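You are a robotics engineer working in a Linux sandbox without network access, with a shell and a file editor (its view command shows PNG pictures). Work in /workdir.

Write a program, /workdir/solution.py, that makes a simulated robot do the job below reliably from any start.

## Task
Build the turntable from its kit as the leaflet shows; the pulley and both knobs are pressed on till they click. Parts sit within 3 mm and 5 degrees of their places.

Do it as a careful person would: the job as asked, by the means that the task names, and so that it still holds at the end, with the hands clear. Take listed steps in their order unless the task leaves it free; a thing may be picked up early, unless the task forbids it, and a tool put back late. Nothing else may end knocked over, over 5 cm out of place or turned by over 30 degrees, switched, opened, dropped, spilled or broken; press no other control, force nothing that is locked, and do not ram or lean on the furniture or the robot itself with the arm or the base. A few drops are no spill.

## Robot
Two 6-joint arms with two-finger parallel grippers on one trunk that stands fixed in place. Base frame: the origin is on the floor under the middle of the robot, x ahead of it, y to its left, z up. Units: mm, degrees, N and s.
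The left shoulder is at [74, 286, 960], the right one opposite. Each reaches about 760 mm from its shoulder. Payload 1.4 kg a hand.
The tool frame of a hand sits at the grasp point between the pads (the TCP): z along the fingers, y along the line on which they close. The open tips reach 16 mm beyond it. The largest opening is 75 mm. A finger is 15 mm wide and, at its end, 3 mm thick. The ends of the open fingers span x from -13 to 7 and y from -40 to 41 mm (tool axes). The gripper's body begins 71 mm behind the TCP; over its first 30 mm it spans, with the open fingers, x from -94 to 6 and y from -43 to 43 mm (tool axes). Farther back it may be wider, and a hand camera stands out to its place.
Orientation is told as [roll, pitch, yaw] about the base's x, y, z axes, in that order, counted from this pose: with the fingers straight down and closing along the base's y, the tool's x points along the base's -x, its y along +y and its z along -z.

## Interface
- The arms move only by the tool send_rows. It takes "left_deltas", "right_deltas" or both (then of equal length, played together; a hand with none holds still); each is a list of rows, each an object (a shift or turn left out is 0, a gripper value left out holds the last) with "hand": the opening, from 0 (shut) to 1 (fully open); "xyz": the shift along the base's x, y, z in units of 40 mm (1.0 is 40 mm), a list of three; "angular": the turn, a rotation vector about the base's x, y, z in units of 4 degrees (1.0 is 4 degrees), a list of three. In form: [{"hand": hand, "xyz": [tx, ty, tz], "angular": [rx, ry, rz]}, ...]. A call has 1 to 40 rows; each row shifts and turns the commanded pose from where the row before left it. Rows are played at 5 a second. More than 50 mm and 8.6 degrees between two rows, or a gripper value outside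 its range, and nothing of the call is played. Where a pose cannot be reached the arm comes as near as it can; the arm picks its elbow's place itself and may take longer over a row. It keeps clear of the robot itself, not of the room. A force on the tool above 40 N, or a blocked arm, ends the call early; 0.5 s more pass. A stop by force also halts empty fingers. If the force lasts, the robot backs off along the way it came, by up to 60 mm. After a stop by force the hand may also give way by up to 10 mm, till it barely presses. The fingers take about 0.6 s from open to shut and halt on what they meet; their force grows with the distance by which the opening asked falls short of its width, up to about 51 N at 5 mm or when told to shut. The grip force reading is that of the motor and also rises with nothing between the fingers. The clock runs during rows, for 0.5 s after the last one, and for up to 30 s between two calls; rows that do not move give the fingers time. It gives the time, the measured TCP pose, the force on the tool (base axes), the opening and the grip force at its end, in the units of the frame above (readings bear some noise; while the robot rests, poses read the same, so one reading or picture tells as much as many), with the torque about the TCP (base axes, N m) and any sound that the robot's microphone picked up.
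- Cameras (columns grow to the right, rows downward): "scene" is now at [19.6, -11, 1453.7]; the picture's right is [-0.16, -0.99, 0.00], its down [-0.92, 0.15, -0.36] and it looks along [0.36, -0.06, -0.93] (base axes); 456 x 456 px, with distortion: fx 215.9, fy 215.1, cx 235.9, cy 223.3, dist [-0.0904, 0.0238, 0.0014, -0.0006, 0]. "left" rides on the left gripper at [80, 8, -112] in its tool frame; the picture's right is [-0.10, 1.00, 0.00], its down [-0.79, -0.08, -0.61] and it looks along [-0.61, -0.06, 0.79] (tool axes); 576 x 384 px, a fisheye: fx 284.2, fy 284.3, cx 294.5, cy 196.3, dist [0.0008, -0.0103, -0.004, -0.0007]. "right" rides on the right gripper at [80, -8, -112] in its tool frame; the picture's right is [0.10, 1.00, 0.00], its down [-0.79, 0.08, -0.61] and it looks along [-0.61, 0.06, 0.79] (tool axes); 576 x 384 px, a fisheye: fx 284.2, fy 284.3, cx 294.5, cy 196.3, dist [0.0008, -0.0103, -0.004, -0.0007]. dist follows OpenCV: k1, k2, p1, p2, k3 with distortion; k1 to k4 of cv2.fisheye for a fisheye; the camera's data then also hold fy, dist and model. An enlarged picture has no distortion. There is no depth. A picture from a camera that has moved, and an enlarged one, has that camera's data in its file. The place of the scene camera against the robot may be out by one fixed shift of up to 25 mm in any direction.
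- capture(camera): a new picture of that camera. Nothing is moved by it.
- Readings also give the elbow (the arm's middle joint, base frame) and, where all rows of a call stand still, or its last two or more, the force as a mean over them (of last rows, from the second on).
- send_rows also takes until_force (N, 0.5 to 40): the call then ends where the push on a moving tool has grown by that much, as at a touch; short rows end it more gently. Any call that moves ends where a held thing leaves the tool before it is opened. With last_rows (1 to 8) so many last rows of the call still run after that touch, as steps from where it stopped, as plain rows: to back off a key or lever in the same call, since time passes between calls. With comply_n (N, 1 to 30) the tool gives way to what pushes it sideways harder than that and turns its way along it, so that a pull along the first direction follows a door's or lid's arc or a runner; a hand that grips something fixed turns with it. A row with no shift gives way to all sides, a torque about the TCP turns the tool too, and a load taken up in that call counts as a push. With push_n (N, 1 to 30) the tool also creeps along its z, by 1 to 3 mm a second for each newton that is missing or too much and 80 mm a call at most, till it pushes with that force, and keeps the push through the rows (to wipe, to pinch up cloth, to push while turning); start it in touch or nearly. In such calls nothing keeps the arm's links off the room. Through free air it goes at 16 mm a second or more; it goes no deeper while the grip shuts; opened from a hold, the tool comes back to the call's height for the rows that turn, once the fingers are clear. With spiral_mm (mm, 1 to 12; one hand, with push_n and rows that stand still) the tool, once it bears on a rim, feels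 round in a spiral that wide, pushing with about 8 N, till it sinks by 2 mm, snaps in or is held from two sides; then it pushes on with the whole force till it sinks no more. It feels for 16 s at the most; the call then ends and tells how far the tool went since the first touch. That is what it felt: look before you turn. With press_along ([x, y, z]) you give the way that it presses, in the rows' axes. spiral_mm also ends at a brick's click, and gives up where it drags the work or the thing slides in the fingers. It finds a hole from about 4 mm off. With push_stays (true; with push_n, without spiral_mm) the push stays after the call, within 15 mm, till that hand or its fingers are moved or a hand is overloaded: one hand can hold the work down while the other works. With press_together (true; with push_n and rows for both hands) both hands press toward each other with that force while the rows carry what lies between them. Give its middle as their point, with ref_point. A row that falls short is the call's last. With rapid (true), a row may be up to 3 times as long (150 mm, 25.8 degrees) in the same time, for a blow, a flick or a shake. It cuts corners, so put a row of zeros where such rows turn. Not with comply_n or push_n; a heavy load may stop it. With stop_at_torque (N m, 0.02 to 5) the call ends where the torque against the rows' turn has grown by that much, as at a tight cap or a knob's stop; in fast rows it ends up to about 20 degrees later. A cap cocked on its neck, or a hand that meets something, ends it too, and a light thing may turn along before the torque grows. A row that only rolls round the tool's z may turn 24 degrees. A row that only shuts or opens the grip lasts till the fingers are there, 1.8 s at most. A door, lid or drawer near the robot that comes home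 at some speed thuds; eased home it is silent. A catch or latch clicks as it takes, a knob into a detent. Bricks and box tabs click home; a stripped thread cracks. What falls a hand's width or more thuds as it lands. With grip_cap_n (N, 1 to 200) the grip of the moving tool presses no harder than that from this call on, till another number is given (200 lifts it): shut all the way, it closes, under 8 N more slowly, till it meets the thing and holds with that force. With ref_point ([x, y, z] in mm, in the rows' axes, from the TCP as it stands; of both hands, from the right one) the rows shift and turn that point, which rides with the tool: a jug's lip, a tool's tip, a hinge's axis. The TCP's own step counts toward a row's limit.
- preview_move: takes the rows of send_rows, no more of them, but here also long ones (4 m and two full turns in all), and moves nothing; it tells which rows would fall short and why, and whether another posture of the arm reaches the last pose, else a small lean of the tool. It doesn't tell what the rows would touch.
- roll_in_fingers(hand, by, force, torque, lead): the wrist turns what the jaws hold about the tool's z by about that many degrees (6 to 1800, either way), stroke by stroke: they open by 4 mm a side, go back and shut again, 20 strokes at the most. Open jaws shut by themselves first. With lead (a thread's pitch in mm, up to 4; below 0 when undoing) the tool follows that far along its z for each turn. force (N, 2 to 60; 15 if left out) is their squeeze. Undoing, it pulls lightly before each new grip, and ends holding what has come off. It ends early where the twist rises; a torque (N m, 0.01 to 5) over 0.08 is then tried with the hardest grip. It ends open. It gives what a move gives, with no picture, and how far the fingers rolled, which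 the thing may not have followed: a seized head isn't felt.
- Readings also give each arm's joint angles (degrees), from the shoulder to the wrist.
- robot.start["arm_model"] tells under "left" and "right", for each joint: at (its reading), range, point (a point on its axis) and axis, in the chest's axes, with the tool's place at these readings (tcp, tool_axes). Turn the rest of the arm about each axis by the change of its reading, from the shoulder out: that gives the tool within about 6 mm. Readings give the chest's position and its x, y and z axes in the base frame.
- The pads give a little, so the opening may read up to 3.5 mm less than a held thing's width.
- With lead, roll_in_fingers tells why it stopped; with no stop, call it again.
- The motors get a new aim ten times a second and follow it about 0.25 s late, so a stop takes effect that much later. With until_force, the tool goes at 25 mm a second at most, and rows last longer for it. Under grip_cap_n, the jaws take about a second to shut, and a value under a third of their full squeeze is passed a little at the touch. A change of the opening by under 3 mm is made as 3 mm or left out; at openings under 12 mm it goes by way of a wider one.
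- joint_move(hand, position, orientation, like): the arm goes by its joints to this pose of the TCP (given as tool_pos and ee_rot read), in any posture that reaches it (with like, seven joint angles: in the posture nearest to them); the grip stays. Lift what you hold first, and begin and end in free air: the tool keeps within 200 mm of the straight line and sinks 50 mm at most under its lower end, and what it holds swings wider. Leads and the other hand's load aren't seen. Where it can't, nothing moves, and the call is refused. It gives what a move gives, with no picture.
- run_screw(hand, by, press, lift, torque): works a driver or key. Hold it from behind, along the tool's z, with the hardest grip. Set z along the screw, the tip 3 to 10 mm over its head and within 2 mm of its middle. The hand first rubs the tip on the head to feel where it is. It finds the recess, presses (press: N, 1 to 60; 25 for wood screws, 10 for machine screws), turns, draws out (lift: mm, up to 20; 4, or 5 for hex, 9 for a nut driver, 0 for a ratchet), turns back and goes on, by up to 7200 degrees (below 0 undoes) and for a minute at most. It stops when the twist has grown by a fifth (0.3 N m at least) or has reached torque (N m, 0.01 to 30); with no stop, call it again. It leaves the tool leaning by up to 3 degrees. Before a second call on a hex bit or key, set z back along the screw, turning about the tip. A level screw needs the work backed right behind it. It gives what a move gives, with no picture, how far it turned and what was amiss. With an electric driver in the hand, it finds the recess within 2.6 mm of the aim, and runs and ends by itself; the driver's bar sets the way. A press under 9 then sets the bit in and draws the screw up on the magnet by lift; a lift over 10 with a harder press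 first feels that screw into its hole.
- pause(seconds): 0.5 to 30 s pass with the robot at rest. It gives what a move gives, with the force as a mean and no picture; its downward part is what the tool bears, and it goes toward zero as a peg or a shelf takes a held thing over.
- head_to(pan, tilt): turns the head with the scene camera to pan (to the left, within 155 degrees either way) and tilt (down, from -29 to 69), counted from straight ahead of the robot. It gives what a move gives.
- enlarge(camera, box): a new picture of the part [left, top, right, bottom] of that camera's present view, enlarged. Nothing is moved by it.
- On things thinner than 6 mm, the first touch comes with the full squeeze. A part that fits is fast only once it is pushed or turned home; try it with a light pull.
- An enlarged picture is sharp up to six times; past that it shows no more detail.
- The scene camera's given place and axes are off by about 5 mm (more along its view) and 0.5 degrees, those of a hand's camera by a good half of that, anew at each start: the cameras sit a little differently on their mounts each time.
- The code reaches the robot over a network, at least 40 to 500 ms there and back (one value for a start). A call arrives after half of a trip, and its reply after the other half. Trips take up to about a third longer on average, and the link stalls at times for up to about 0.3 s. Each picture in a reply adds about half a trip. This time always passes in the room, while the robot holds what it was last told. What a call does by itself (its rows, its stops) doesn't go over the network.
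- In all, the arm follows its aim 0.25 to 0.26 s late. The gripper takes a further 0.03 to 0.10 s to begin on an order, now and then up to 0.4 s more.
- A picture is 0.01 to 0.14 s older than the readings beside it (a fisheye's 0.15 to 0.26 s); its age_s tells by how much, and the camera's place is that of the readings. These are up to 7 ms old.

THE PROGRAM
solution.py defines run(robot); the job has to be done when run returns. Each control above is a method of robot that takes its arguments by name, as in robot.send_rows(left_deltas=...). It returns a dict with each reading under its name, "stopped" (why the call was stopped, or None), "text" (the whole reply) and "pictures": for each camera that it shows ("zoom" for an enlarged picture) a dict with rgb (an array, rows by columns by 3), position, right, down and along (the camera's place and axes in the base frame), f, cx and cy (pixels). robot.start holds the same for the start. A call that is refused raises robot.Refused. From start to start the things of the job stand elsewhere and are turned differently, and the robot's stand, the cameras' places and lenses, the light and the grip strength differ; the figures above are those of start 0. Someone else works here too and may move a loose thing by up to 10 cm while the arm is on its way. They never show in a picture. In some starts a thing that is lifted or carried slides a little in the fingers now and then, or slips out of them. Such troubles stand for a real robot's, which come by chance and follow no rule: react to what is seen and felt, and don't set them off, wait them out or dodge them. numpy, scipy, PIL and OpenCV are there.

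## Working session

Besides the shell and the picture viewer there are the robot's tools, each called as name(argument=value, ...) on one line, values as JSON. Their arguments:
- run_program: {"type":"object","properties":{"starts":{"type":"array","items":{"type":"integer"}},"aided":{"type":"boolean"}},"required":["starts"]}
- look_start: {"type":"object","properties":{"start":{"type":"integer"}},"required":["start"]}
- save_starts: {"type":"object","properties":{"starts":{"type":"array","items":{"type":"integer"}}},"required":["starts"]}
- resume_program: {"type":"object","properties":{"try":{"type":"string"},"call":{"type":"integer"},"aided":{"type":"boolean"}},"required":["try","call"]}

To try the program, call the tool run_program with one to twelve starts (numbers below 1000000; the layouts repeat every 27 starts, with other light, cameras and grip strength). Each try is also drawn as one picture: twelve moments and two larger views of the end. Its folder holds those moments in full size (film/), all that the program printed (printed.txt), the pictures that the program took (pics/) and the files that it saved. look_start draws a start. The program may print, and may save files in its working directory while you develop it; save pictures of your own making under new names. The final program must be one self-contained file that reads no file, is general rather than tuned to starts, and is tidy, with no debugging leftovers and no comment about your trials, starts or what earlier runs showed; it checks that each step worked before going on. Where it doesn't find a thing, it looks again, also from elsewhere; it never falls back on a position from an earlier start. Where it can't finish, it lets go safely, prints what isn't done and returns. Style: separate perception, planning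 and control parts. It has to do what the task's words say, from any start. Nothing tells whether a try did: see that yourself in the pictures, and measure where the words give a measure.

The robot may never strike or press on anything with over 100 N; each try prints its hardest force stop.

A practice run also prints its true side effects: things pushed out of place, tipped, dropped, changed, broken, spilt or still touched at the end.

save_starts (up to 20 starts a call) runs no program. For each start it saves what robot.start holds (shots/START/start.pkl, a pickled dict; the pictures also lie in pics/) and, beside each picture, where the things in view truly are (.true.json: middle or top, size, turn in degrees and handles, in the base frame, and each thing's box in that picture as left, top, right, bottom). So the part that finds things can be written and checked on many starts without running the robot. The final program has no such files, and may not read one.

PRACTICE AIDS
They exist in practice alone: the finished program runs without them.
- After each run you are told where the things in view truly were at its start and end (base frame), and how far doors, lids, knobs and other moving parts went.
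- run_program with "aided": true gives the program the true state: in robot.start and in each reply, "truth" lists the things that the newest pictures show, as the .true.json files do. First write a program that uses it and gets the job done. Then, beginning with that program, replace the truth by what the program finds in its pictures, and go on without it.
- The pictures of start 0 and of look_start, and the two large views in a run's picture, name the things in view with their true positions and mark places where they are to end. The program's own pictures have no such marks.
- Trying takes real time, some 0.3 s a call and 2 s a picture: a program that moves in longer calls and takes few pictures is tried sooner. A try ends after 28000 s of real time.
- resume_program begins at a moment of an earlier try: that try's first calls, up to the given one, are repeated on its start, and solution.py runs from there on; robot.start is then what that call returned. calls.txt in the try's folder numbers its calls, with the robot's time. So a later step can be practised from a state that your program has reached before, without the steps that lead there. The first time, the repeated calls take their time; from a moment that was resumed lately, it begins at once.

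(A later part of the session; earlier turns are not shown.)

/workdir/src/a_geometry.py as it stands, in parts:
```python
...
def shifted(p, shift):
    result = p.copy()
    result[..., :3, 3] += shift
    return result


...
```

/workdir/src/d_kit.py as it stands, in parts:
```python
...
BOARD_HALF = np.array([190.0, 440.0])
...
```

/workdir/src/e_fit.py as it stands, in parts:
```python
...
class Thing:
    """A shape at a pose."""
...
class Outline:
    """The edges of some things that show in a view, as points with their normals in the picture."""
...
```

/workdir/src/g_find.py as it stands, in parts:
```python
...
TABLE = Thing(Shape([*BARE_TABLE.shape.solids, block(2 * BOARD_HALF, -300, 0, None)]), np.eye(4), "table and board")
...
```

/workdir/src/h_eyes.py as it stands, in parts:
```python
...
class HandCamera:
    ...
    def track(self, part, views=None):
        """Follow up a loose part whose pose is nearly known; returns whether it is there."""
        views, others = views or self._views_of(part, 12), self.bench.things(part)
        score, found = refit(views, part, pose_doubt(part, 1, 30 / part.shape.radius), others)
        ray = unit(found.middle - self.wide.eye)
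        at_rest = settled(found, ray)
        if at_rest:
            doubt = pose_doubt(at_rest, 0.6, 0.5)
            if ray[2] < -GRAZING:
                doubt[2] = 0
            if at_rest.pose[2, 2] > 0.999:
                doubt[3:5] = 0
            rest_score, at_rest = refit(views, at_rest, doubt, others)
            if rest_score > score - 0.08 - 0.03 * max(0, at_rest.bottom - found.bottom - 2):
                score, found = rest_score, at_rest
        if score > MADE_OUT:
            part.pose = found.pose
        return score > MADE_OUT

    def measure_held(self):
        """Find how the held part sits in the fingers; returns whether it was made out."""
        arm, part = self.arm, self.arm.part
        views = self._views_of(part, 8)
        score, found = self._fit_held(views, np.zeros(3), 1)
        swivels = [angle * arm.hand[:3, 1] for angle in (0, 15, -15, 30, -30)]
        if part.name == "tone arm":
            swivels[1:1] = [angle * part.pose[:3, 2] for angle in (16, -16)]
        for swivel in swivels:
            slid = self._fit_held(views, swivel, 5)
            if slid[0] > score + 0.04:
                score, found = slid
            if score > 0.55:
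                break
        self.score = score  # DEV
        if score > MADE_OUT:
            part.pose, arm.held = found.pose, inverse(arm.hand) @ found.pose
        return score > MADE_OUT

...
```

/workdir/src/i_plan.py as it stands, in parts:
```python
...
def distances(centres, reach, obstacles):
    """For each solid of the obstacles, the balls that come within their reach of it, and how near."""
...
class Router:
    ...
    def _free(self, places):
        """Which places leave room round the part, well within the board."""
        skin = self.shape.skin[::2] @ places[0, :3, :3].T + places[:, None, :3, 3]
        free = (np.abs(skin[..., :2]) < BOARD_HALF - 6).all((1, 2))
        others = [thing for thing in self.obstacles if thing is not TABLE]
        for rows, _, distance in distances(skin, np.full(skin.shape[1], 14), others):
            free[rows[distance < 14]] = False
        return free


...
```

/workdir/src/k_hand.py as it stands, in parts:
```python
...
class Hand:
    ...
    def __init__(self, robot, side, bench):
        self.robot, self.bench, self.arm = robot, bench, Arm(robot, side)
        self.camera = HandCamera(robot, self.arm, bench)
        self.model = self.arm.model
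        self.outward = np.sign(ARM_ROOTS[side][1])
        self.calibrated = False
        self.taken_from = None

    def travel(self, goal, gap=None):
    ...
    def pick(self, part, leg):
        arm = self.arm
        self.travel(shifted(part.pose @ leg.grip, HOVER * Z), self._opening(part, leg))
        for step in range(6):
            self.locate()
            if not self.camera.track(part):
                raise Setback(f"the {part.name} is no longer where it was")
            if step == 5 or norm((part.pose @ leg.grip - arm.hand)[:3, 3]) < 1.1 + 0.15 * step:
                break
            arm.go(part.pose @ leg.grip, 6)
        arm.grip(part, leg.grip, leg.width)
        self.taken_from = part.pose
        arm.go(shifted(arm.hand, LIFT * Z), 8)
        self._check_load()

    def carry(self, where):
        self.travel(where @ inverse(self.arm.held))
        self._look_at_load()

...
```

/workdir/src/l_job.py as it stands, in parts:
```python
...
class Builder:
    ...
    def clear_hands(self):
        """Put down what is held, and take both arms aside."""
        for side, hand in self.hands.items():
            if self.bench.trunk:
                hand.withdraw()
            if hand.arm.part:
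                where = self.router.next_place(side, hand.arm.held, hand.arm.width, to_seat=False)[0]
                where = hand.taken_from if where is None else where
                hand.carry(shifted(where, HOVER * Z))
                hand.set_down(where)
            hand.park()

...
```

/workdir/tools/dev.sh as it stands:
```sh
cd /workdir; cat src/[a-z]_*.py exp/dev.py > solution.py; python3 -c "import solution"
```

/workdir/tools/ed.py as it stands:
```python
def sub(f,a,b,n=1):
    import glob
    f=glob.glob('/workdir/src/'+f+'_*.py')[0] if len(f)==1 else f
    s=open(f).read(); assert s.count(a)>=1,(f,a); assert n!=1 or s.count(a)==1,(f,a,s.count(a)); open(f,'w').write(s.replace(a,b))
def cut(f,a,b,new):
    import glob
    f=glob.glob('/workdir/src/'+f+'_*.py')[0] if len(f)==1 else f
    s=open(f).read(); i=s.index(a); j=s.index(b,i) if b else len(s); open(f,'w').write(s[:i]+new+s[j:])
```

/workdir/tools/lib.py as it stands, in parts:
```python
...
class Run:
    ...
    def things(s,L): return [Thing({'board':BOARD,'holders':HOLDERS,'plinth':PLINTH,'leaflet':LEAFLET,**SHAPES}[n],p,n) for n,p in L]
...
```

```bash
cd /workdir && cat src/g_find.py
```

```text
# ============================================================================
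# Perception: finding the board, the plinth and the parts
# ============================================================================

BOARD_HEIGHT = 759.0
SMALL = 30.0        # the radius up to which a part may come to rest any way up
TABLE_AREA = np.array([[-230.0, -495.0], [310.0, 495.0]])
FIXTURES = [Thing(BOARD, np.eye(4), "board"), Thing(HOLDERS, np.eye(4), "holders")]
BARE_TABLE = Thing(Shape([block((2000, 2000), TABLE_Z - 300, TABLE_Z, None)]), np.eye(4), "table")
TABLE = Thing(Shape([*BARE_TABLE.shape.solids, block(2 * BOARD_HALF, -300, 0, None)]), np.eye(4), "table and board")
BEYOND = Thing(Shape([block((400, 2000), TABLE_Z, 110, None, (490, 0))]), np.eye(4), "whatever stands further back")


def lattice(low, high, step, height=0.0):
    xs, ys = (np.arange(a, b + 1e-6, step) for a, b in zip(low, high))
    return np.stack(np.meshgrid(xs, ys, [height], indexing="ij"), -1)[:, :, 0]


def find_board(view):
    """Set the view's pose in the world by the green board; returns how well its edges fit."""
    step = 5.0
    view.pose = view.told
    grid = lattice((-50, -1000), (1150, 1000), step, BOARD_HEIGHT)
    pixels = view.project(grid)
    red, green, blue = np.moveaxis(sample(view.tone, pixels), -1, 0)
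    greenness = np.clip((green - red + 0.25) / 0.2, 0, 1) * (green > blue + 0.05) * view.holds(pixels)
    window = lattice((-350, -520), (350, 520), step)
    best = (-np.inf, None)
    for yaw in range(-15, 16, 3):
        out = (np.abs(window @ turn(Z, yaw))[..., :2] - BOARD_HALF).max(-1)
        kernel = ((out > -40) & (out < -6)).astype(np.float32) - ((out > -6) & (out < 25))
        merit = cv2.filter2D(greenness.astype(np.float32), -1, kernel, borderType=cv2.BORDER_CONSTANT)
        if merit.max() > best[0]:
            best = (merit.max(), pose(turn(Z, yaw), grid.reshape(-1, 3)[merit.argmax()]))
    view.pose = inverse(best[1]) @ view.told
    return locate_camera([view], FIXTURES[:1], spread(6, 0.5, 12, 2), np.zeros(3), step=3, tries=4000).score


def find_leaflet(view):
    """The leaflet that leans behind the board, by its white margin against the wood."""
    warmth = np.ascontiguousarray(view.tone[..., 0] - view.tone[..., 2])
    margins = []
    for half, low in ((207, 4), (214, -6)):
        points = [(0, side * half, z) for side in (-1, 1) for z in range(10, 80, 10)]
        margins.append(apply(LEAFLET_LEAN, points + [(0, y, low) for y in range(-200, 201, 25)]))
    feet = lattice((BOARD_HALF[0], -250), (280, 250), 3, TABLE_Z + 2).reshape(-1, 3)
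    best = (-np.inf, None)
    for yaw in np.arange(-7.5, 8, 1.5):
        inside, outside = (sample(warmth, view.project(feet[:, None] + m @ turn(Z, -yaw))) for m in margins)
        merit = np.clip(outside - inside, -0.3, 0.3).mean(1) - inside.mean(1)
        if merit.max() > best[0]:
            best = (merit.max(), pose(turn(Z, yaw), feet[merit.argmax()]))
    return Thing(LEAFLET, best[1], "leaflet")


def resting(shape, rotation, level=0.0):
    """The pose of a shape that is turned so, has its middle over the origin and touches that level."""
    middle = rotation @ shape.middle
    return pose(rotation, (-middle[0], -middle[1], level - (shape.skin @ rotation[2]).min()))


def standing_poses(kind):
    if kind == "plinth":
        return [pose(turn(Z, yaw)) for yaw in range(0, 180, 3)]
    yaws = {"platter": range(0, 90, 5), "rest": range(0, 180, 15), "tone arm": range(0, 360, 4)}.get(kind, [0])
    return [resting(SHAPES[kind], turn(Z, yaw)) for yaw in yaws]


def any_poses(kind):
    """Poses in which a part stands, leans on the board's edge, lies or stands on its head."""
    poses = standing_poses(kind)
    if kind in ("platter", "mat"):
        return poses + [resting(SHAPES[kind], turn(Z, yaw) @ turn(Y, 8), TABLE_Z) for yaw in range(0, 360, 40)]
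    if kind == "tone arm":
        tips = [turn(Y, roll) for roll in (-90, 60, 160)]
    elif kind == "rest":
        tips = [turn(X, 90), turn(Y, 90)]
    else:
        tips = [turn(Y, LYING_TILT.get(kind, 90))] + [turn(Y, 70 if kind == "spindle" else 95)] * (kind in LYING_TILT)
    rotations = [turn(Z, yaw) @ tip for tip in tips for yaw in range(0, 360, 18 if SHAPES[kind].radius < SMALL else 8)]
    poses += [resting(SHAPES[kind], rotation) for rotation in rotations]
    if SHAPES[kind].radius < SMALL:
        poses += [resting(SHAPES[kind], turn(Z, yaw) @ turn(Y, tilt), TABLE_Z)
                  for tilt in (20, 35) for yaw in range(0, 360, 45)]
        poses.append(resting(SHAPES[kind], turn(X, 180)))
    return poses


def pose_doubt(thing, shift, tilt):
    """How far a thing may be off; round things need no turn about their axis."""
    return spread(shift, tilt, spin=tilt * (thing.name in SYMMETRY), axes=thing.pose[:3, :3])


def upended(thing):
    return thing.moved(turned_about(np.eye(4), turn(thing.pose[:3, 0], 180), thing.middle))


def righted(thing):
    return thing.moved(turned_about(np.eye(4), align(thing.pose[:3, 2], Z), thing.middle))


def gap_under(thing, supports):
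    points = apply(thing.pose, thing.shape.skin)
    return float(min(support.distance(points).min() for support in supports))


def leans_on_nothing(thing):
    """Whether a thing is tilted though it isn't at the board's edge."""
    off_edge = abs((np.abs(thing.middle[:2]) - BOARD_HALF).max()) > min(thing.shape.radius, 30) + 6
    return off_edge and 0.5 < abs(thing.pose[2, 2]) < 0.97


def overlap(a, b):
    """How deep two things would stand in each other."""
    if norm(a.middle - b.middle) > a.shape.radius + b.shape.radius:
        return 0.0
    depths = [-second.distance(apply(first.pose, first.shape.core)).min() for first, second in ((a, b), (b, a))]
    return max(depths)


@cache
def look_of(shape, bearing):
    """Edge points and then face points of a shape from far off, the edges' tangents and the faces' colours."""
    eye = shape.middle + 900 * unit(bearing)
    spacing = max(3.0, shape.radius / 16)
    points, tangents, _ = shape.edges(eye, spacing)
    apart = np.unique(np.floor(points / (0.8 * spacing)), axis=0, return_index=True)[1]
    inner, materials = shape.faces(eye, 16)
    return np.vstack([points[apart], inner]), tangents[apart], np.array([list(COLOURS).index(m) for m in materials])


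class Search:
    """Looks for things all over a view whose pose is known."""

    def __init__(self, view, area=TABLE_AREA):
        self.view, self.area = view, area
        self.free = np.ones((view.height, view.width), np.uint8)
        self.screens, self._layers = [], {}
        xx, xy, yy = np.moveaxis(view.steps, -1, 0)
        self.edges = []
        for angle in np.arange(8) * np.pi / 8:
            c, s = np.float32([np.cos(angle), np.sin(angle)])
            across = xx * (c * c) + xy * (2 * c * s) + yy * (s * s)
            power = np.maximum(across - 4 * (xx + yy - across), 0)
            self.edges.append((255 * power / (power + 1.5)).astype(np.uint8))
        pixels = view.project(lattice(20 - BOARD_HALF, BOARD_HALF - 20, 10))
        board = sample(view.tone, pixels[view.holds(pixels)]) if view.holds(pixels).any() else view.tone[0]
        greenness = board[:, 1] - board[:, 0]
        tone = view.tone - np.median(board[greenness > np.percentile(greenness, 90) - 0.1], 0)
        shades = (tone.mean(2), tone[..., 0] - tone[..., 1], tone[..., 1] - tone[..., 2])
        self.colours = {}
        for material, ranges in COLOURS.items():
            out = sum((np.clip(shade, *limits) - shade) ** 2 / np.float32(soft ** 2)
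                      for shade, limits, soft in zip(shades, ranges, (0.3, 0.06, 0.08)))
            self.colours[material] = (255 * np.exp(-out)).astype(np.uint8)
        self.colours["brass"] = np.maximum(self.colours["brass"], self.colours["gleaming brass"])

    def explain(self, thing):
        """Leave the part of the picture that a known thing takes up out of further scans."""
        if thing.name == "leaflet":
            self.screens = [thing]
            thing = thing.moved(pose(None, 50 * (thing.pose @ LEAFLET_LEAN)[:3, 2]))
        for solid in thing.shape.solids:
            corners = self.view.project(apply(thing.pose @ solid.frame, Shape.rim_points(solid)))
            if not any(hole.half[0] > 30 for hole in solid.holes):
                hull = cv2.convexHull(np.rint(np.clip(corners, -9999, 9999)).astype(np.int32))
                cv2.polylines(self.free, [hull], True, 0, 3)
                if solid.material not in ("wood", "cork"):
                    cv2.fillConvexPoly(self.free, hull, 0)
        self._layers = {}

    def layers(self, reach):
        """For each direction, how near an edge is, less what is common round there; then the colours."""
        if reach not in self._layers:
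            disc = cv2.getStructuringElement(cv2.MORPH_ELLIPSE, (2 * reach + 1,) * 2)
            near = [cv2.blur(cv2.dilate(edge * self.free, disc), (reach | 1,) * 2) for edge in self.edges]
            near = [cv2.addWeighted(n, 1, cv2.blur(n, (12 * reach + 1,) * 2), -0.8, 0) for n in near]
            self._layers[reach] = np.array(near + [colour * self.free for colour in self.colours.values()])
        return self._layers[reach]

    def scan(self, shape, poses, count):
        """The places where the shape, shifted about in one of the poses, matches best."""
        view, found = self.view, []
        slack = max(1.8, 0.04 * shape.radius)
        size = min(50 * slack, 0.3 * view.eye[2])
        cell = np.float32(lattice((-size / 2,) * 2, (size / 2,) * 2, 1.1 * slack).reshape(-1, 3))
        busy = cv2.blur((np.max(self.edges, 0) > 200) * self.free * np.float32(1), (41, 41))
        layers = self.layers(int(np.ceil(0.7 * slack * view.focal[0] / view.eye[2])))
        for centre in lattice(self.area[0] + size / 2, self.area[1] + size / 2, size).reshape(-1, 3):
            middles = view.project(centre + cell + apply(poses[0], shape.middle))
            shifts = cell[view.holds(middles) & ((sample(busy, middles) > 0.03) | (shape.radius > 120))]
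            for screen in self.screens:
                shifts = shifts[~screen.hides(view.eye, centre + shifts, 0)]
            for where in poses if len(shifts) else ():
                where = shifted(where, centre)
                pixels, slopes, layer, weights = self._pattern(shape, where)
                column, row = (np.int32(np.clip(shifts[:, :2] @ slopes[..., k] + pixels[:, k], 0, limit - 1))
                               for k, limit in enumerate((view.width, view.height)))
                merits = layers.take((layer * view.height + row) * view.width + column) @ weights
                for _ in range(2):
                    best = merits.argmax()
                    found.append((merits[best], shifted(where, shifts[best])))
                    merits[np.abs(shifts - shifts[best]).max(1) < 8 * slack] = 0
        kept = []
        for _, where in sorted(found, key=lambda entry: -entry[0])[:40 * count]:
            if sum(norm(apply(where, shape.middle) - apply(k, shape.middle)) < 8 * slack for k in kept) < 1 + count // 5:
                kept.append(where)
        return kept[:count]

    def _pattern(self, shape, where):
        """Points to look at, the layer to look in for each, and their weights."""
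        bearing = np.rint(5 * unit((self.view.eye - where[:3, 3]) @ where[:3, :3] - shape.middle))
        points, tangents, colours = look_of(shape, tuple(bearing))
        points, count = apply(where, points), len(tangents)
        pixels, *nudged = self.view.project(points + np.array([[0 * X], [X], [Y], [Z]]))
        slopes = np.array(nudged) - pixels
        runs = np.einsum("na,ank->nk", tangents @ where[:3, :3].T, slopes[:, :count])
        layer = np.concatenate([np.rint(np.arctan2(runs[:, 0], -runs[:, 1]) * 8 / np.pi) % 8, colours + 8])
        weights = np.where(layer < 8, 0.75 / count, 0.25 / len(colours))
        return np.float32(pixels + 0.5), np.float32(slopes[:2]), np.int32(layer), np.float32(weights)

    def likeness(self, thing, others):
        """How well the colours in the picture suit the thing, from 0 to 1."""
        points, materials = thing.shape.faces(apply(inverse(thing.pose), self.view.eye), 120)
        points, materials = apply(thing.pose, points), np.array(materials)
        shown = ~np.any([other.hides(self.view.eye, points, 0) for other in others], 0)
        kinds, counts = np.unique(materials[shown], return_counts=True)
        shares = [sample(self.colours[kind], self.view.project(points[shown & (materials == kind)])).mean()
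                  / (130 if kind in MIRRORING else 200) for kind in kinds]
        return np.minimum(shares, 1) @ np.sqrt(counts) / max(np.sqrt(counts).sum(), 1)

    def land(self, thing, supports):
        """Move a thing along the line of sight till it touches one of the supports."""
        ray = unit(thing.middle - self.view.eye)
        thing = thing.moved(pose(None, ray * (110 - thing.middle[2]) / ray[2]))
        for _ in range(12):
            thing = thing.moved(pose(None, ray * gap_under(thing, supports)))
        return thing

    def weigh(self, thing, known, refuted=()):
        """Fit a guess closely, on whatever may bear it; returns its merit and the thing.

        The merit is less where such a guess has failed before.
        """
        supports = [BARE_TABLE, TABLE] + [k for k in known if k.name in ("plinth", "mat", "platter")]
        best, last = (0.0, thing), np.inf
        for some in (supports[1:], supports[1:2], supports[:1]):
            landed = self.land(thing, some)
            foot = np.array([*landed.middle[:2], landed.bottom])
            balanced = len(some) == 1 or min(support.distance(foot) for support in some) < 3
            if balanced and landed.bottom < last - 2 and gap_under(landed, supports) > -4:
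                best, last = best_of([best, self._settle(landed, known, some)]), landed.bottom
        merit, thing = best
        failures = sum(wrong.name == thing.name and norm(wrong.middle - thing.middle) < 15 for wrong in refuted)
        return merit - 0.12 * failures, thing

    def weigh_all_ways(self, thing, known, refuted=()):
        """The best of the ways in which a part may rest where this one is seen."""
        shape, ways = thing.shape, [thing, upended(thing)]
        if shape.radius < SMALL:
            ways += [Thing(shape, shifted(where, thing.middle - apply(where, shape.middle)), thing.name)
                     for where in any_poses(thing.name)]
        return best_of(self.weigh(way, known, refuted) for way in ways)

    def _settle(self, thing, known, supports):
        for shift, tilt in ((1.5, 100 / thing.shape.radius), (0.7, 50 / thing.shape.radius)):
            thing = self.land(thing, supports)
            doubt = pose_doubt(thing, shift * max(1, thing.shape.radius / 50), tilt)
            doubt = across(doubt, unit(thing.middle - self.view.eye))
            fit = Fit([self.view], [thing], doubt, known, tries=500, step=2.5)
            thing = thing.moved(fit.motion)
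        in_view = self.view.holds(self.view.project(apply(thing.pose, thing.shape.skin))).mean()
        on_table = np.all((thing.middle[:2] > TABLE_AREA[0]) & (thing.middle[:2] < TABLE_AREA[1]))
        if on_table * in_view * fit.count < max(15, 0.4 * len(Outline(self.view, [thing], step=2.5).points)):
            return 0.0, thing
        own = sample(self.free, fit.outlines[0].pixels).mean()
        usual = 0.92 + 0.08 * thing.pose[2, 2] - 0.15 * leans_on_nothing(thing)
        return fit.score * usual * min(1, 0.5 + 0.7 * own) * (0.45 + 0.55 * self.likeness(thing, known)), thing

    def plinth(self, last=None, fitted=()):
        """The plinth; the parts that were fitted to it where it last stood hide some of it."""
        deck = Shape([block(DECK_SIZE, 10, DECK_Z, "wood", rims=TOP)])
        guesses = [shifted(where @ pose(turn(Z, yaw)), shift * X)
                   for where, yaw, shift in product(self.scan(deck, standing_poses("plinth"), 2), (0, 180), (0, 16))]
        best = (0.45, None)
        for where in guesses + ([last.pose] if last else []):
            thing = Thing(PLINTH, where, "plinth")
            for doubt in (spread(6, 0, 0, 1.5), spread(2, 0, 0, 0.7)):
                covers = [part.moved(thing.pose @ inverse(last.pose)) for part in fitted]
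                fit = Fit([self.view], [thing], doubt, covers, tries=1000, step=2.5)
                thing = thing.moved(fit.motion)
            best = best_of([best, (fit.score, thing)])
        print("   plinth", round(best[0], 2))  # DEV
        return best[1]

    def parts(self, kinds, known, guesses=(), refuted=()):
        """As many as can be found of the listed parts, standing ones first; the guesses get some credit."""
        known, wanted, found = list(known), list(kinds), []
        weighed = [(merit + 0.05, thing) for merit, thing in (self.weigh(guess, known, refuted) for guess in guesses)]
        for poses, count, enough in ((standing_poses, 3, 0.62), (any_poses, 12, 0.45)):
            for thing in known[1:]:
                self.explain(thing)
            for kind in sorted(set(wanted)):
                places = self.scan(SHAPES[kind], poses(kind), count + wanted.count(kind) - 1)
                ways = [self.weigh(Thing(SHAPES[kind], where, kind), known, refuted) for where in places]
                if ways and poses is any_poses:
                    ways.append(self.weigh_all_ways(best_of(ways)[1], known, refuted))
                weighed += ways
            self.weighed = weighed  # DEV
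            for merit, thing in sorted(weighed, key=lambda entry: -entry[0] - 0.001 * entry[1].shape.radius):
                if merit > enough and thing.name in wanted and all(overlap(thing, k) < 2.5 for k in known[2:]):
                    wanted.remove(thing.name)
                    thing.merit = merit  # DEV
                    thing.seen_from = self.view.eye
                    known.append(thing)
                    found.append(thing)
        return found
```

```bash
cd /workdir && nproc && cat > /tmp/e.py <<'EOF'
exec(open('tools/ed.py').read())
sub('i','''        skin = self.shape.skin[::2] @ places[0, :3, :3].T + places[:, None, :3, 3]
        free = (np.abs(skin[..., :2]) < BOARD_HALF - 6).all((1, 2))
        others = [thing for thing in self.obstacles if thing is not TABLE]
        for rows, _, distance in distances(skin, np.full(skin.shape[1], 14), others):''',
'''        hulls = self.shape.hull @ places[0, :3, :3].T + places[:, None, :3, 3]
        free = (np.abs(hulls[..., :2]) < BOARD_HALF - 6).all((1, 2))
        others = [thing for thing in self.obstacles if thing is not TABLE]
        for rows, _, distance in distances(hulls, np.full(hulls.shape[1], 14), others):''')
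sub('k','''        self.taken_from = None
''','''        self.picked = None      # the hand's pose at its last grip, and the level on which the part then rested
''')
sub('k','''            if not self.camera.track(part):
''','''            if not (self.camera.track(part) or self.camera.is_hidden(part)):
''')
sub('k','''        self.taken_from = part.pose
''','''        self.picked = arm.hand, part.bottom
''')
sub('k','''    def carry(self, where):''','''    def former_place(self):
        """Where the held part can be put back, however it has shifted: the hand goes as it did to pick it."""
        hand, level = self.picked
        part = Thing(self.arm.part.shape, hand @ self.arm.held)
        return shifted(part.pose, max(level - part.bottom, 0) * Z)

    def carry(self, where):''')
sub('l','hand.taken_from if','hand.former_place() if',2)
sub('h','''            if rest_score > score - 0.08 - 0.03 * max(0, at_rest.bottom - found.bottom - 2):''',
'''            if rest_score > score - 0.08 - 0.03 * max(0, at_rest.bottom - found.bottom - 2) - 0.1 * self.is_hidden(part):''')
sub('h','''    def measure_held(self):''','''    def is_hidden(self, part):
        """Whether most of a part lies behind other things."""
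        shown, whole = (Outline(self.wide, [part], others, 1).points for others in (self.bench.things(part), ()))
        return len(shown) < 0.35 * len(whole)

    def measure_held(self):''')
EOF
python3 /tmp/e.py && sh tools/dev.sh && cat tools/plans.py | head -70; cat src/f_arm.py
```

```text
2
import sys; sys.path.insert(0,'/workdir/tools')
from lib import *
def sim(s,only=None):
    L,B=pickle.load(open(f'/workdir/layouts/{s}.pkl','rb')); b=Bench()
    b.plinth=Thing(PLINTH,L[0][1],'plinth'); b.leaflet=Thing(LEAFLET,L[-1][1],'leaflet'); b.trunk=Thing(TRUNK,pose(None,(0,0,960)-B),'trunk')
    b.loose=[Thing(SHAPES[n],p,n) for n,p in L[1:-1]]; eye=np.array([20,0,1450])-B
    b.loose=[settled(t,unit(t.middle-eye)) or t for t in b.loose]
    M={h:ArmModel(np.add((0,0,960),r)) for h,r in ARM_ROOTS.items()}
    for m in M.values(): m.base=pose(None,-B)
    H={h:m.hand_at(Hand.PARKED*(np.sign(m.root[1]+B[1]),1,1,1,1,np.sign(m.root[1]+B[1]))) for h,m in M.items()}; out=[]; t0=time.time()
    for seat in BUILD_ORDER:
        P=[p for p in b.loose if p.name==seat.kind]; o=seat.label.replace(' ','')[:6]+':'
        if P and (not only or seat.label in only):
            p=P[0]
            for k in range(5):
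                R=Router(seat.kind,b.place_of(seat),seat.entry-seat.home+12,M,b.obstacles(p)); leg=R.first_leg(p,H,0.6)
                if np.isinf(leg.cost): o+='FAIL'; break
                p.pose=leg.part; LH=leg.part@leg.grip; held=inverse(leg.grip); w,seated=R.next_place(leg.side,held,leg.width); g=w@inverse(held)
                G=shifted(g,(seat.entry-seat.home+12 if seated else 12)*Z); tag=''
                for S,G,gap,load,O in ((H[leg.side],raised(M[leg.side],LH,max(35,p.top+30-LH[2,3])),opening_for(LH,leg.width,b.obstacles(p),28),np.zeros((0,3)),b.obstacles()),(shifted(LH,LIFT*Z),G,leg.width,apply(held,p.shape.hull),b.obstacles(p))):
                    F=Pathfinder(M[leg.side],gap,load,O); top=F.across(S,G)[-1]; dev=np.array(straight(top,G,5)); dev=np.abs(M[leg.side].hand_at(M[leg.side].posture_for(dev)[0])-dev).max()
                    for d in range(2,12):
                        S=top=F.next_stop(S,top,G,d)
                        if S is G: break
                    tag+="'"*(d-2)+'/'+('DEV%.0f'%dev if dev>1 else '')+('LACK%.0f%s'%(F.lack,min(O,key=lambda o:o.distance(F.info[2][None])[0]).name[:6]) if F.lack>1 else '')+('^%d'%F.info[1] if F.info[1]>90 else '')
                o+=('%.0f='%leg.cost if k==0 else '')+'%s%.0f>%.0f'%(leg.side[0].upper(),angle_between(LH[:3,2],-Z),angle_between(g[:3,2],-Z))+tag
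                if seated: break
                t=angle_between(w[:3,2],Z); o+='(t%.0f)'%t if t>1 else ','; p.pose=w
                if 1<t<45: p.pose=pose(None,p.middle*(1,1,0))
            out.append(o)
        if P: b.loose.remove(P[0])
        b.fitted[seat.label]=Thing(SHAPES[seat.kind],b.place_of(seat),seat.kind)
    print(s,'%.0fs'%(time.time()-t0),' '.join(out),flush=True)
if __name__=='__main__': sim(int(sys.argv[1]),sys.argv[2:])


# ============================================================================
# The robot's build. A posture is six angles (degrees): the arm's bearing,
# shoulder, elbow, wrist pitch, wrist swing and roll.
# ============================================================================

SHOULDER_OFFSET, UPPER_ARM, FOREARM, WRIST_LINK = 20.0, 264.0, 252.2, 74.0
STRAIGHT_ELBOW = 13.8
WRIST_TO_TCP = np.array([44.0, 0.0, 166.4])
JOINT_LIMITS = np.array([[-140, 140], [-60, 110], [STRAIGHT_ELBOW, 160], [-88, 88], [-88, 88], [-118, 118]], float)
JOINT_STIFFNESS = np.array([400.0, 400, 400, 20, 20, 20])      # N m for each radian
ARM_ROOTS = {"left": (60, 300, 0), "right": (60, -300, 0)}      # from the chest
TRUNK = Shape([block((316, 830), -300, -75, "black"),
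               *[rod(90, -80, 50, "black", at=root[:2]) for root in ARM_ROOTS.values()]])


class Kinematics:
    """Postures and tool poses of an arm whose first axis stands upright through the root."""

    def __init__(self, root):
        self.root = np.array(root, float)

    def chain(self, posture):
        """A point on each joint's axis, these axes, and the tool's pose."""
        a, s, e, p, w, r = np.moveaxis(np.radians(posture), -1, 0)[..., None]
        out, side = np.cos(a) * X + np.sin(a) * Y, np.cos(a) * Y - np.sin(a) * X

        def leaning(angle):
            return np.sin(angle) * out + np.cos(angle) * Z

        shoulder = self.root + SHOULDER_OFFSET * out
        elbow = shoulder + UPPER_ARM * leaning(s)
        knuckle = elbow + FOREARM * leaning(s + e - np.radians(STRAIGHT_ELBOW))
        link, inward = leaning(s + e + p), leaning(s + e + p + np.pi / 2)
        wrist = knuckle + WRIST_LINK * link
        z = np.cos(w) * link + np.sin(w) * side
        x = np.cos(r) * inward + np.sin(r) * np.cross(z, inward)
        tool = np.zeros(z.shape[:-1] + (4, 4))
        tool[..., :3, :] = np.stack([x, np.cross(z, x), z, wrist + WRIST_TO_TCP[0] * x + WRIST_TO_TCP[2] * z], -1)
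        tool[..., 3, 3] = 1
        points = np.stack([self.root + 0 * z, shoulder, elbow, knuckle, wrist, wrist], -2)
        return points, np.stack([Z + 0 * z, side, side, side, -inward, z], -2), tool

    def tool(self, posture):
        return self.chain(posture)[2]

    def posture(self, tool):
        """The postures for tool poses; the elbow is straight where they are too far off."""
        x, z = tool[..., :3, 0], tool[..., :3, 2]
        wrist = tool[..., :3, 3] - WRIST_TO_TCP[0] * x - WRIST_TO_TCP[2] * z - self.root
        out = unit(wrist * (1, 1, 0))
        side = np.cross(Z, out)
        swing = (z * side).sum(-1)
        link = unit(z - swing[..., None] * side)
        inward = np.cross(side, link)
        knuckle = wrist - WRIST_LINK * link
        ahead, up = (knuckle * out).sum(-1) - SHOULDER_OFFSET, knuckle[..., 2]
        cosine = (ahead ** 2 + up ** 2 - UPPER_ARM ** 2 - FOREARM ** 2) / (2 * UPPER_ARM * FOREARM)
        bend = np.arccos(np.clip(cosine, -1, 1))
        shoulder = np.arctan2(ahead, up) - np.arctan2(FOREARM * np.sin(bend), UPPER_ARM + FOREARM * np.cos(bend))
        elbow = bend + np.radians(STRAIGHT_ELBOW)
        pitch = np.arctan2((link * out).sum(-1), link[..., 2]) - shoulder - elbow
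        roll = np.arctan2((x * np.cross(z, inward)).sum(-1), (x * inward).sum(-1))
        angles = [np.arctan2(out[..., 1], out[..., 0]), shoulder, elbow, pitch, np.arcsin(np.clip(swing, -1, 1)), roll]
        return wrap(np.degrees(np.stack(angles, -1)))


class ArmModel:
    """Where a hand truly is in the world for a given reading; a Kalman filter learns it from the hand's pictures.

    The state holds four twists or postures: the errors of the root, of the joints and of the tool, and the
    joints' play, which is forgotten as the arm moves on.
    """

    PLAY = np.array([1.1, 1.1, 1.1, 0.3, 0.3, 0.3])
    PRIOR = np.concatenate([[12, 12, 12, 0.7, 0.7, 0.5], [1, 1, 1, 2, 2, 2], [3, 3, 3, 0.4, 0.4, 0.4], PLAY])

    def __init__(self, root):
        self.kinematics = Kinematics(root)
        self.base = np.eye(4)
        self.forget()

    def forget(self):
        self.state, self.variance = np.zeros(24), np.diag(self.PRIOR ** 2)

    def _errors(self):
        root, joints, tool, play = self.state.reshape(4, 6)
        return self.base @ twist(root, self.kinematics.root), joints, twist(tool + play, np.zeros(3))

    @property
    def root(self):
        return apply(self._errors()[0], self.kinematics.root)

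    def hand_at(self, posture):
        root, joints, tool = self._errors()
        return root @ self.kinematics.tool(posture + joints) @ tool

    def posture_for(self, hands):
        """The postures to command for hand poses, and the angle that each has to spare (0 or less: out of reach)."""
        root, joints, tool = self._errors()
        true = self.kinematics.posture(inverse(root) @ hands @ inverse(tool))
        posture = true - joints
        spare = np.minimum(posture - JOINT_LIMITS[:, 0], JOINT_LIMITS[:, 1] - posture).min(-1)
        bend = np.minimum(true[..., 2], posture[..., 2]) - STRAIGHT_ELBOW
        within = np.clip(posture, JOINT_LIMITS[:, 0] + (1, 1, -10, 1, 1, 1), JOINT_LIMITS[:, 1] - 1)
        return within, np.minimum(spare, 0.4 * bend)

    def pushing(self, hand, point, force):
        """The pose to aim at so that a hand that is held at its pose pushes straight down on a point."""
        posture = self.posture_for(hand)[0]
        shifts, axes = np.split(self._slopes(posture)[:, 6:12].T, 2, 1)
        levers = (np.degrees(shifts) + np.cross(axes, point - hand[:3, 3]))[:, 2] / 1000
        return self.hand_at(posture - np.degrees(force * levers / JOINT_STIFFNESS))

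    def travel(self, distance, strain):
        """Take in that the hand has moved that far, and that the force on it has changed by that much."""
        kept = np.concatenate([np.ones(18), np.full(6, np.exp(-distance / 80))])
        share = max(1 - kept[-1] ** 2, 0.3) + (strain / 8) ** 2
        fresh = np.concatenate([np.zeros(18), share * self.PLAY ** 2])
        self.state, self.variance = self.state * kept, self.variance * np.outer(kept, kept) + np.diag(fresh)

    def _slopes(self, posture):
        """How the hand shifts and turns with each entry of the state."""
        root, joints, _ = self._errors()
        hand = self.hand_at(posture)
        points, axes, _ = self.kinematics.chain(posture + joints)
        points, axes = apply(root, np.vstack([points[[0, 0, 0]], points])), np.vstack([np.eye(3), axes]) @ root[:3, :3].T
        turns = np.hstack([np.radians(np.cross(axes, hand[:3, 3] - points)), axes]).T
        own = np.kron(np.eye(2), hand[:3, :3])
        return np.hstack([np.vstack([root[:3, :3], np.zeros((3, 3))]), turns, own, own])

    def doubt(self, posture):
        slopes = self._slopes(posture)
        return np.linalg.cholesky(slopes @ self.variance @ slopes.T)

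    def learn(self, posture, seen, variance):
        """Take in that the hand was seen at a pose, with that variance."""
        before = self.state
        for _ in range(3):
            slopes, hand = self._slopes(posture), self.hand_at(posture)
            miss = np.concatenate([(seen - hand)[:3, 3], np.degrees(turn_vector(seen[:3, :3] @ hand[:3, :3].T))])
            gain = self.variance @ slopes.T @ np.linalg.inv(slopes @ self.variance @ slopes.T + variance)
            self.state = before + gain @ (miss + slopes @ (self.state - before))
        self.variance = self.variance - gain @ slopes @ self.variance
        self.variance = (self.variance + self.variance.T) / 2


FULL_GAP = 75.0
FINGER_FRONT = 6.5
# Sections through a finger: z, the x of its back, and how far its inner and outer faces lie from the pad.
FINGER = np.array([[16.5, -6.5, 0, 3.2], [-11, -34, 1.9, 7.6], [-36, -60, 3.6, 18.3], [-51, -94, 4.6, 25],
                   [-71, -94, 5, 26]])
# Balls round the gripper's body, its motor and its camera: x, y, z, radius.
GRIPPER_BALLS = np.array([*[(x, y, -76, 18) for x in (-10, -44, -78) for y in (-26, 0, 26)],
                          (-44, 0, -110, 30), (-44, 0, -140, 30), (-44, 0, -170, 38),
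                          *[(x, 0, -128, 10) for x in (0, 20, 40, 60)], (90, -9, -125, 17), (90, 9, -125, 17)], float)


def make_hand_balls():
    """Balls round the shut hand, and the side to which each moves as it opens."""
    balls = [(*ball, 0) for ball in GRIPPER_BALLS]
    for z in (14.9, 10, 3, -4, -11, -21, -33, -46, -60):
        back, inner, outer = (np.interp(-z, -FINGER[:, 0], FINGER[:, k]) for k in (1, 2, 3))
        radius = (outer - inner) / 2
        balls += [(x, side * (inner + radius), z, radius, side) for side in (-1, 1)
                  for x in np.linspace(FINGER_FRONT - 0.6 * radius, back + 1.4 * radius, 3)]
    balls = np.array(balls)
    return balls[:, :3], balls[:, 3], balls[:, 4]


HAND_BALLS, HAND_RADII, HAND_SIDES = make_hand_balls()


def finger_edges(gap):
    """The edges of the fingers that their hand's camera sees well."""
    runs = [((5.7, 3.3, 13.5), (5.7, 7.6, -11)), ((5.7, 8.3, -13), (5.7, 19.5, -40)),
            ((5.7, 1.5, 16.3), (5.7, 2.3, 16.3)), ((5.7, -0.1, 14.5), (-6.7, -0.1, 14.5)),
            ((-6.7, -0.1, 14.5), (-44.3, 2.4, -22))]
    borders = [(np.array(run) + Y * gap / 2) * (1, side, 1) for run in runs for side in (-1, 1)]
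    return Shape([rod(0.01, 0, 0.01, "black", rims=NEITHER)], borders)


@cache
def finger_faces(gap):
    """The planes that bound the convex pieces of both fingers, and their rail."""
    pieces = [[(x, side * (gap / 2 + y), z) for z, back, inner, outer in FINGER[k:k + 2]
               for x in (FINGER_FRONT, back) for y in (inner, outer + 0.5)] for k in range(3) for side in (-1, 1)]
    pieces.append([(x, y, z) for x in (-94, 6) for y in (-60, 60) for z in (-53, -92)])
    return [ConvexHull(corners).equations for corners in pieces]


def fingers_hide(gap, eye, points):
    """Which points, given in the hand's frame, the fingers hide from the eye."""
    hidden = np.zeros(len(points), bool)
    for faces in finger_faces(round(gap)):
        rates = (points - eye) @ faces[:, :3].T
        shares = (0.6 - faces[:, :3] @ eye - faces[:, 3]) / np.where(rates == 0, 1e-9, rates)
        hidden |= np.where(rates < 0, shares, 0).max(1) < np.where(rates >= 0, shares, 1).min(1)
    return hidden
```

```bash
cd /workdir && export OMP_NUM_THREADS=1; (for s in 0 1 3 4 7; do python3 tools/plans.py $s "tone arm"; done > /tmp/p1.txt 2>&1 &  for s in 8 12 14 17 23; do python3 tools/plans.py $s "tone arm"; done > /tmp/p2.txt 2>&1; wait); cat /tmp/p1.txt /tmp/p2.txt
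```

```text
0 0s tonear:1=R5>5/'/
1 10s tonear:13=R25>25/'/,L35>35'/'/
3 10s tonear:10=R20>20/'/,R0>0/'/
4 14s tonear:8=R15>15/'/,L5>5/'/
7 0s tonear:4=R20>20/'/
8 9s tonear:11=R30>30/'/
12 0s tonear:2=R5>5/'/
14 15s tonear:9=R15>15/'/,L0>0/'/
17 8s tonear:12=R35>35/'/,L25>25/'/
23 0s tonear:5=R45>45/'/
```

```bash
cd /workdir && cp -r src bak/src_019
```

```text
(no output)
```

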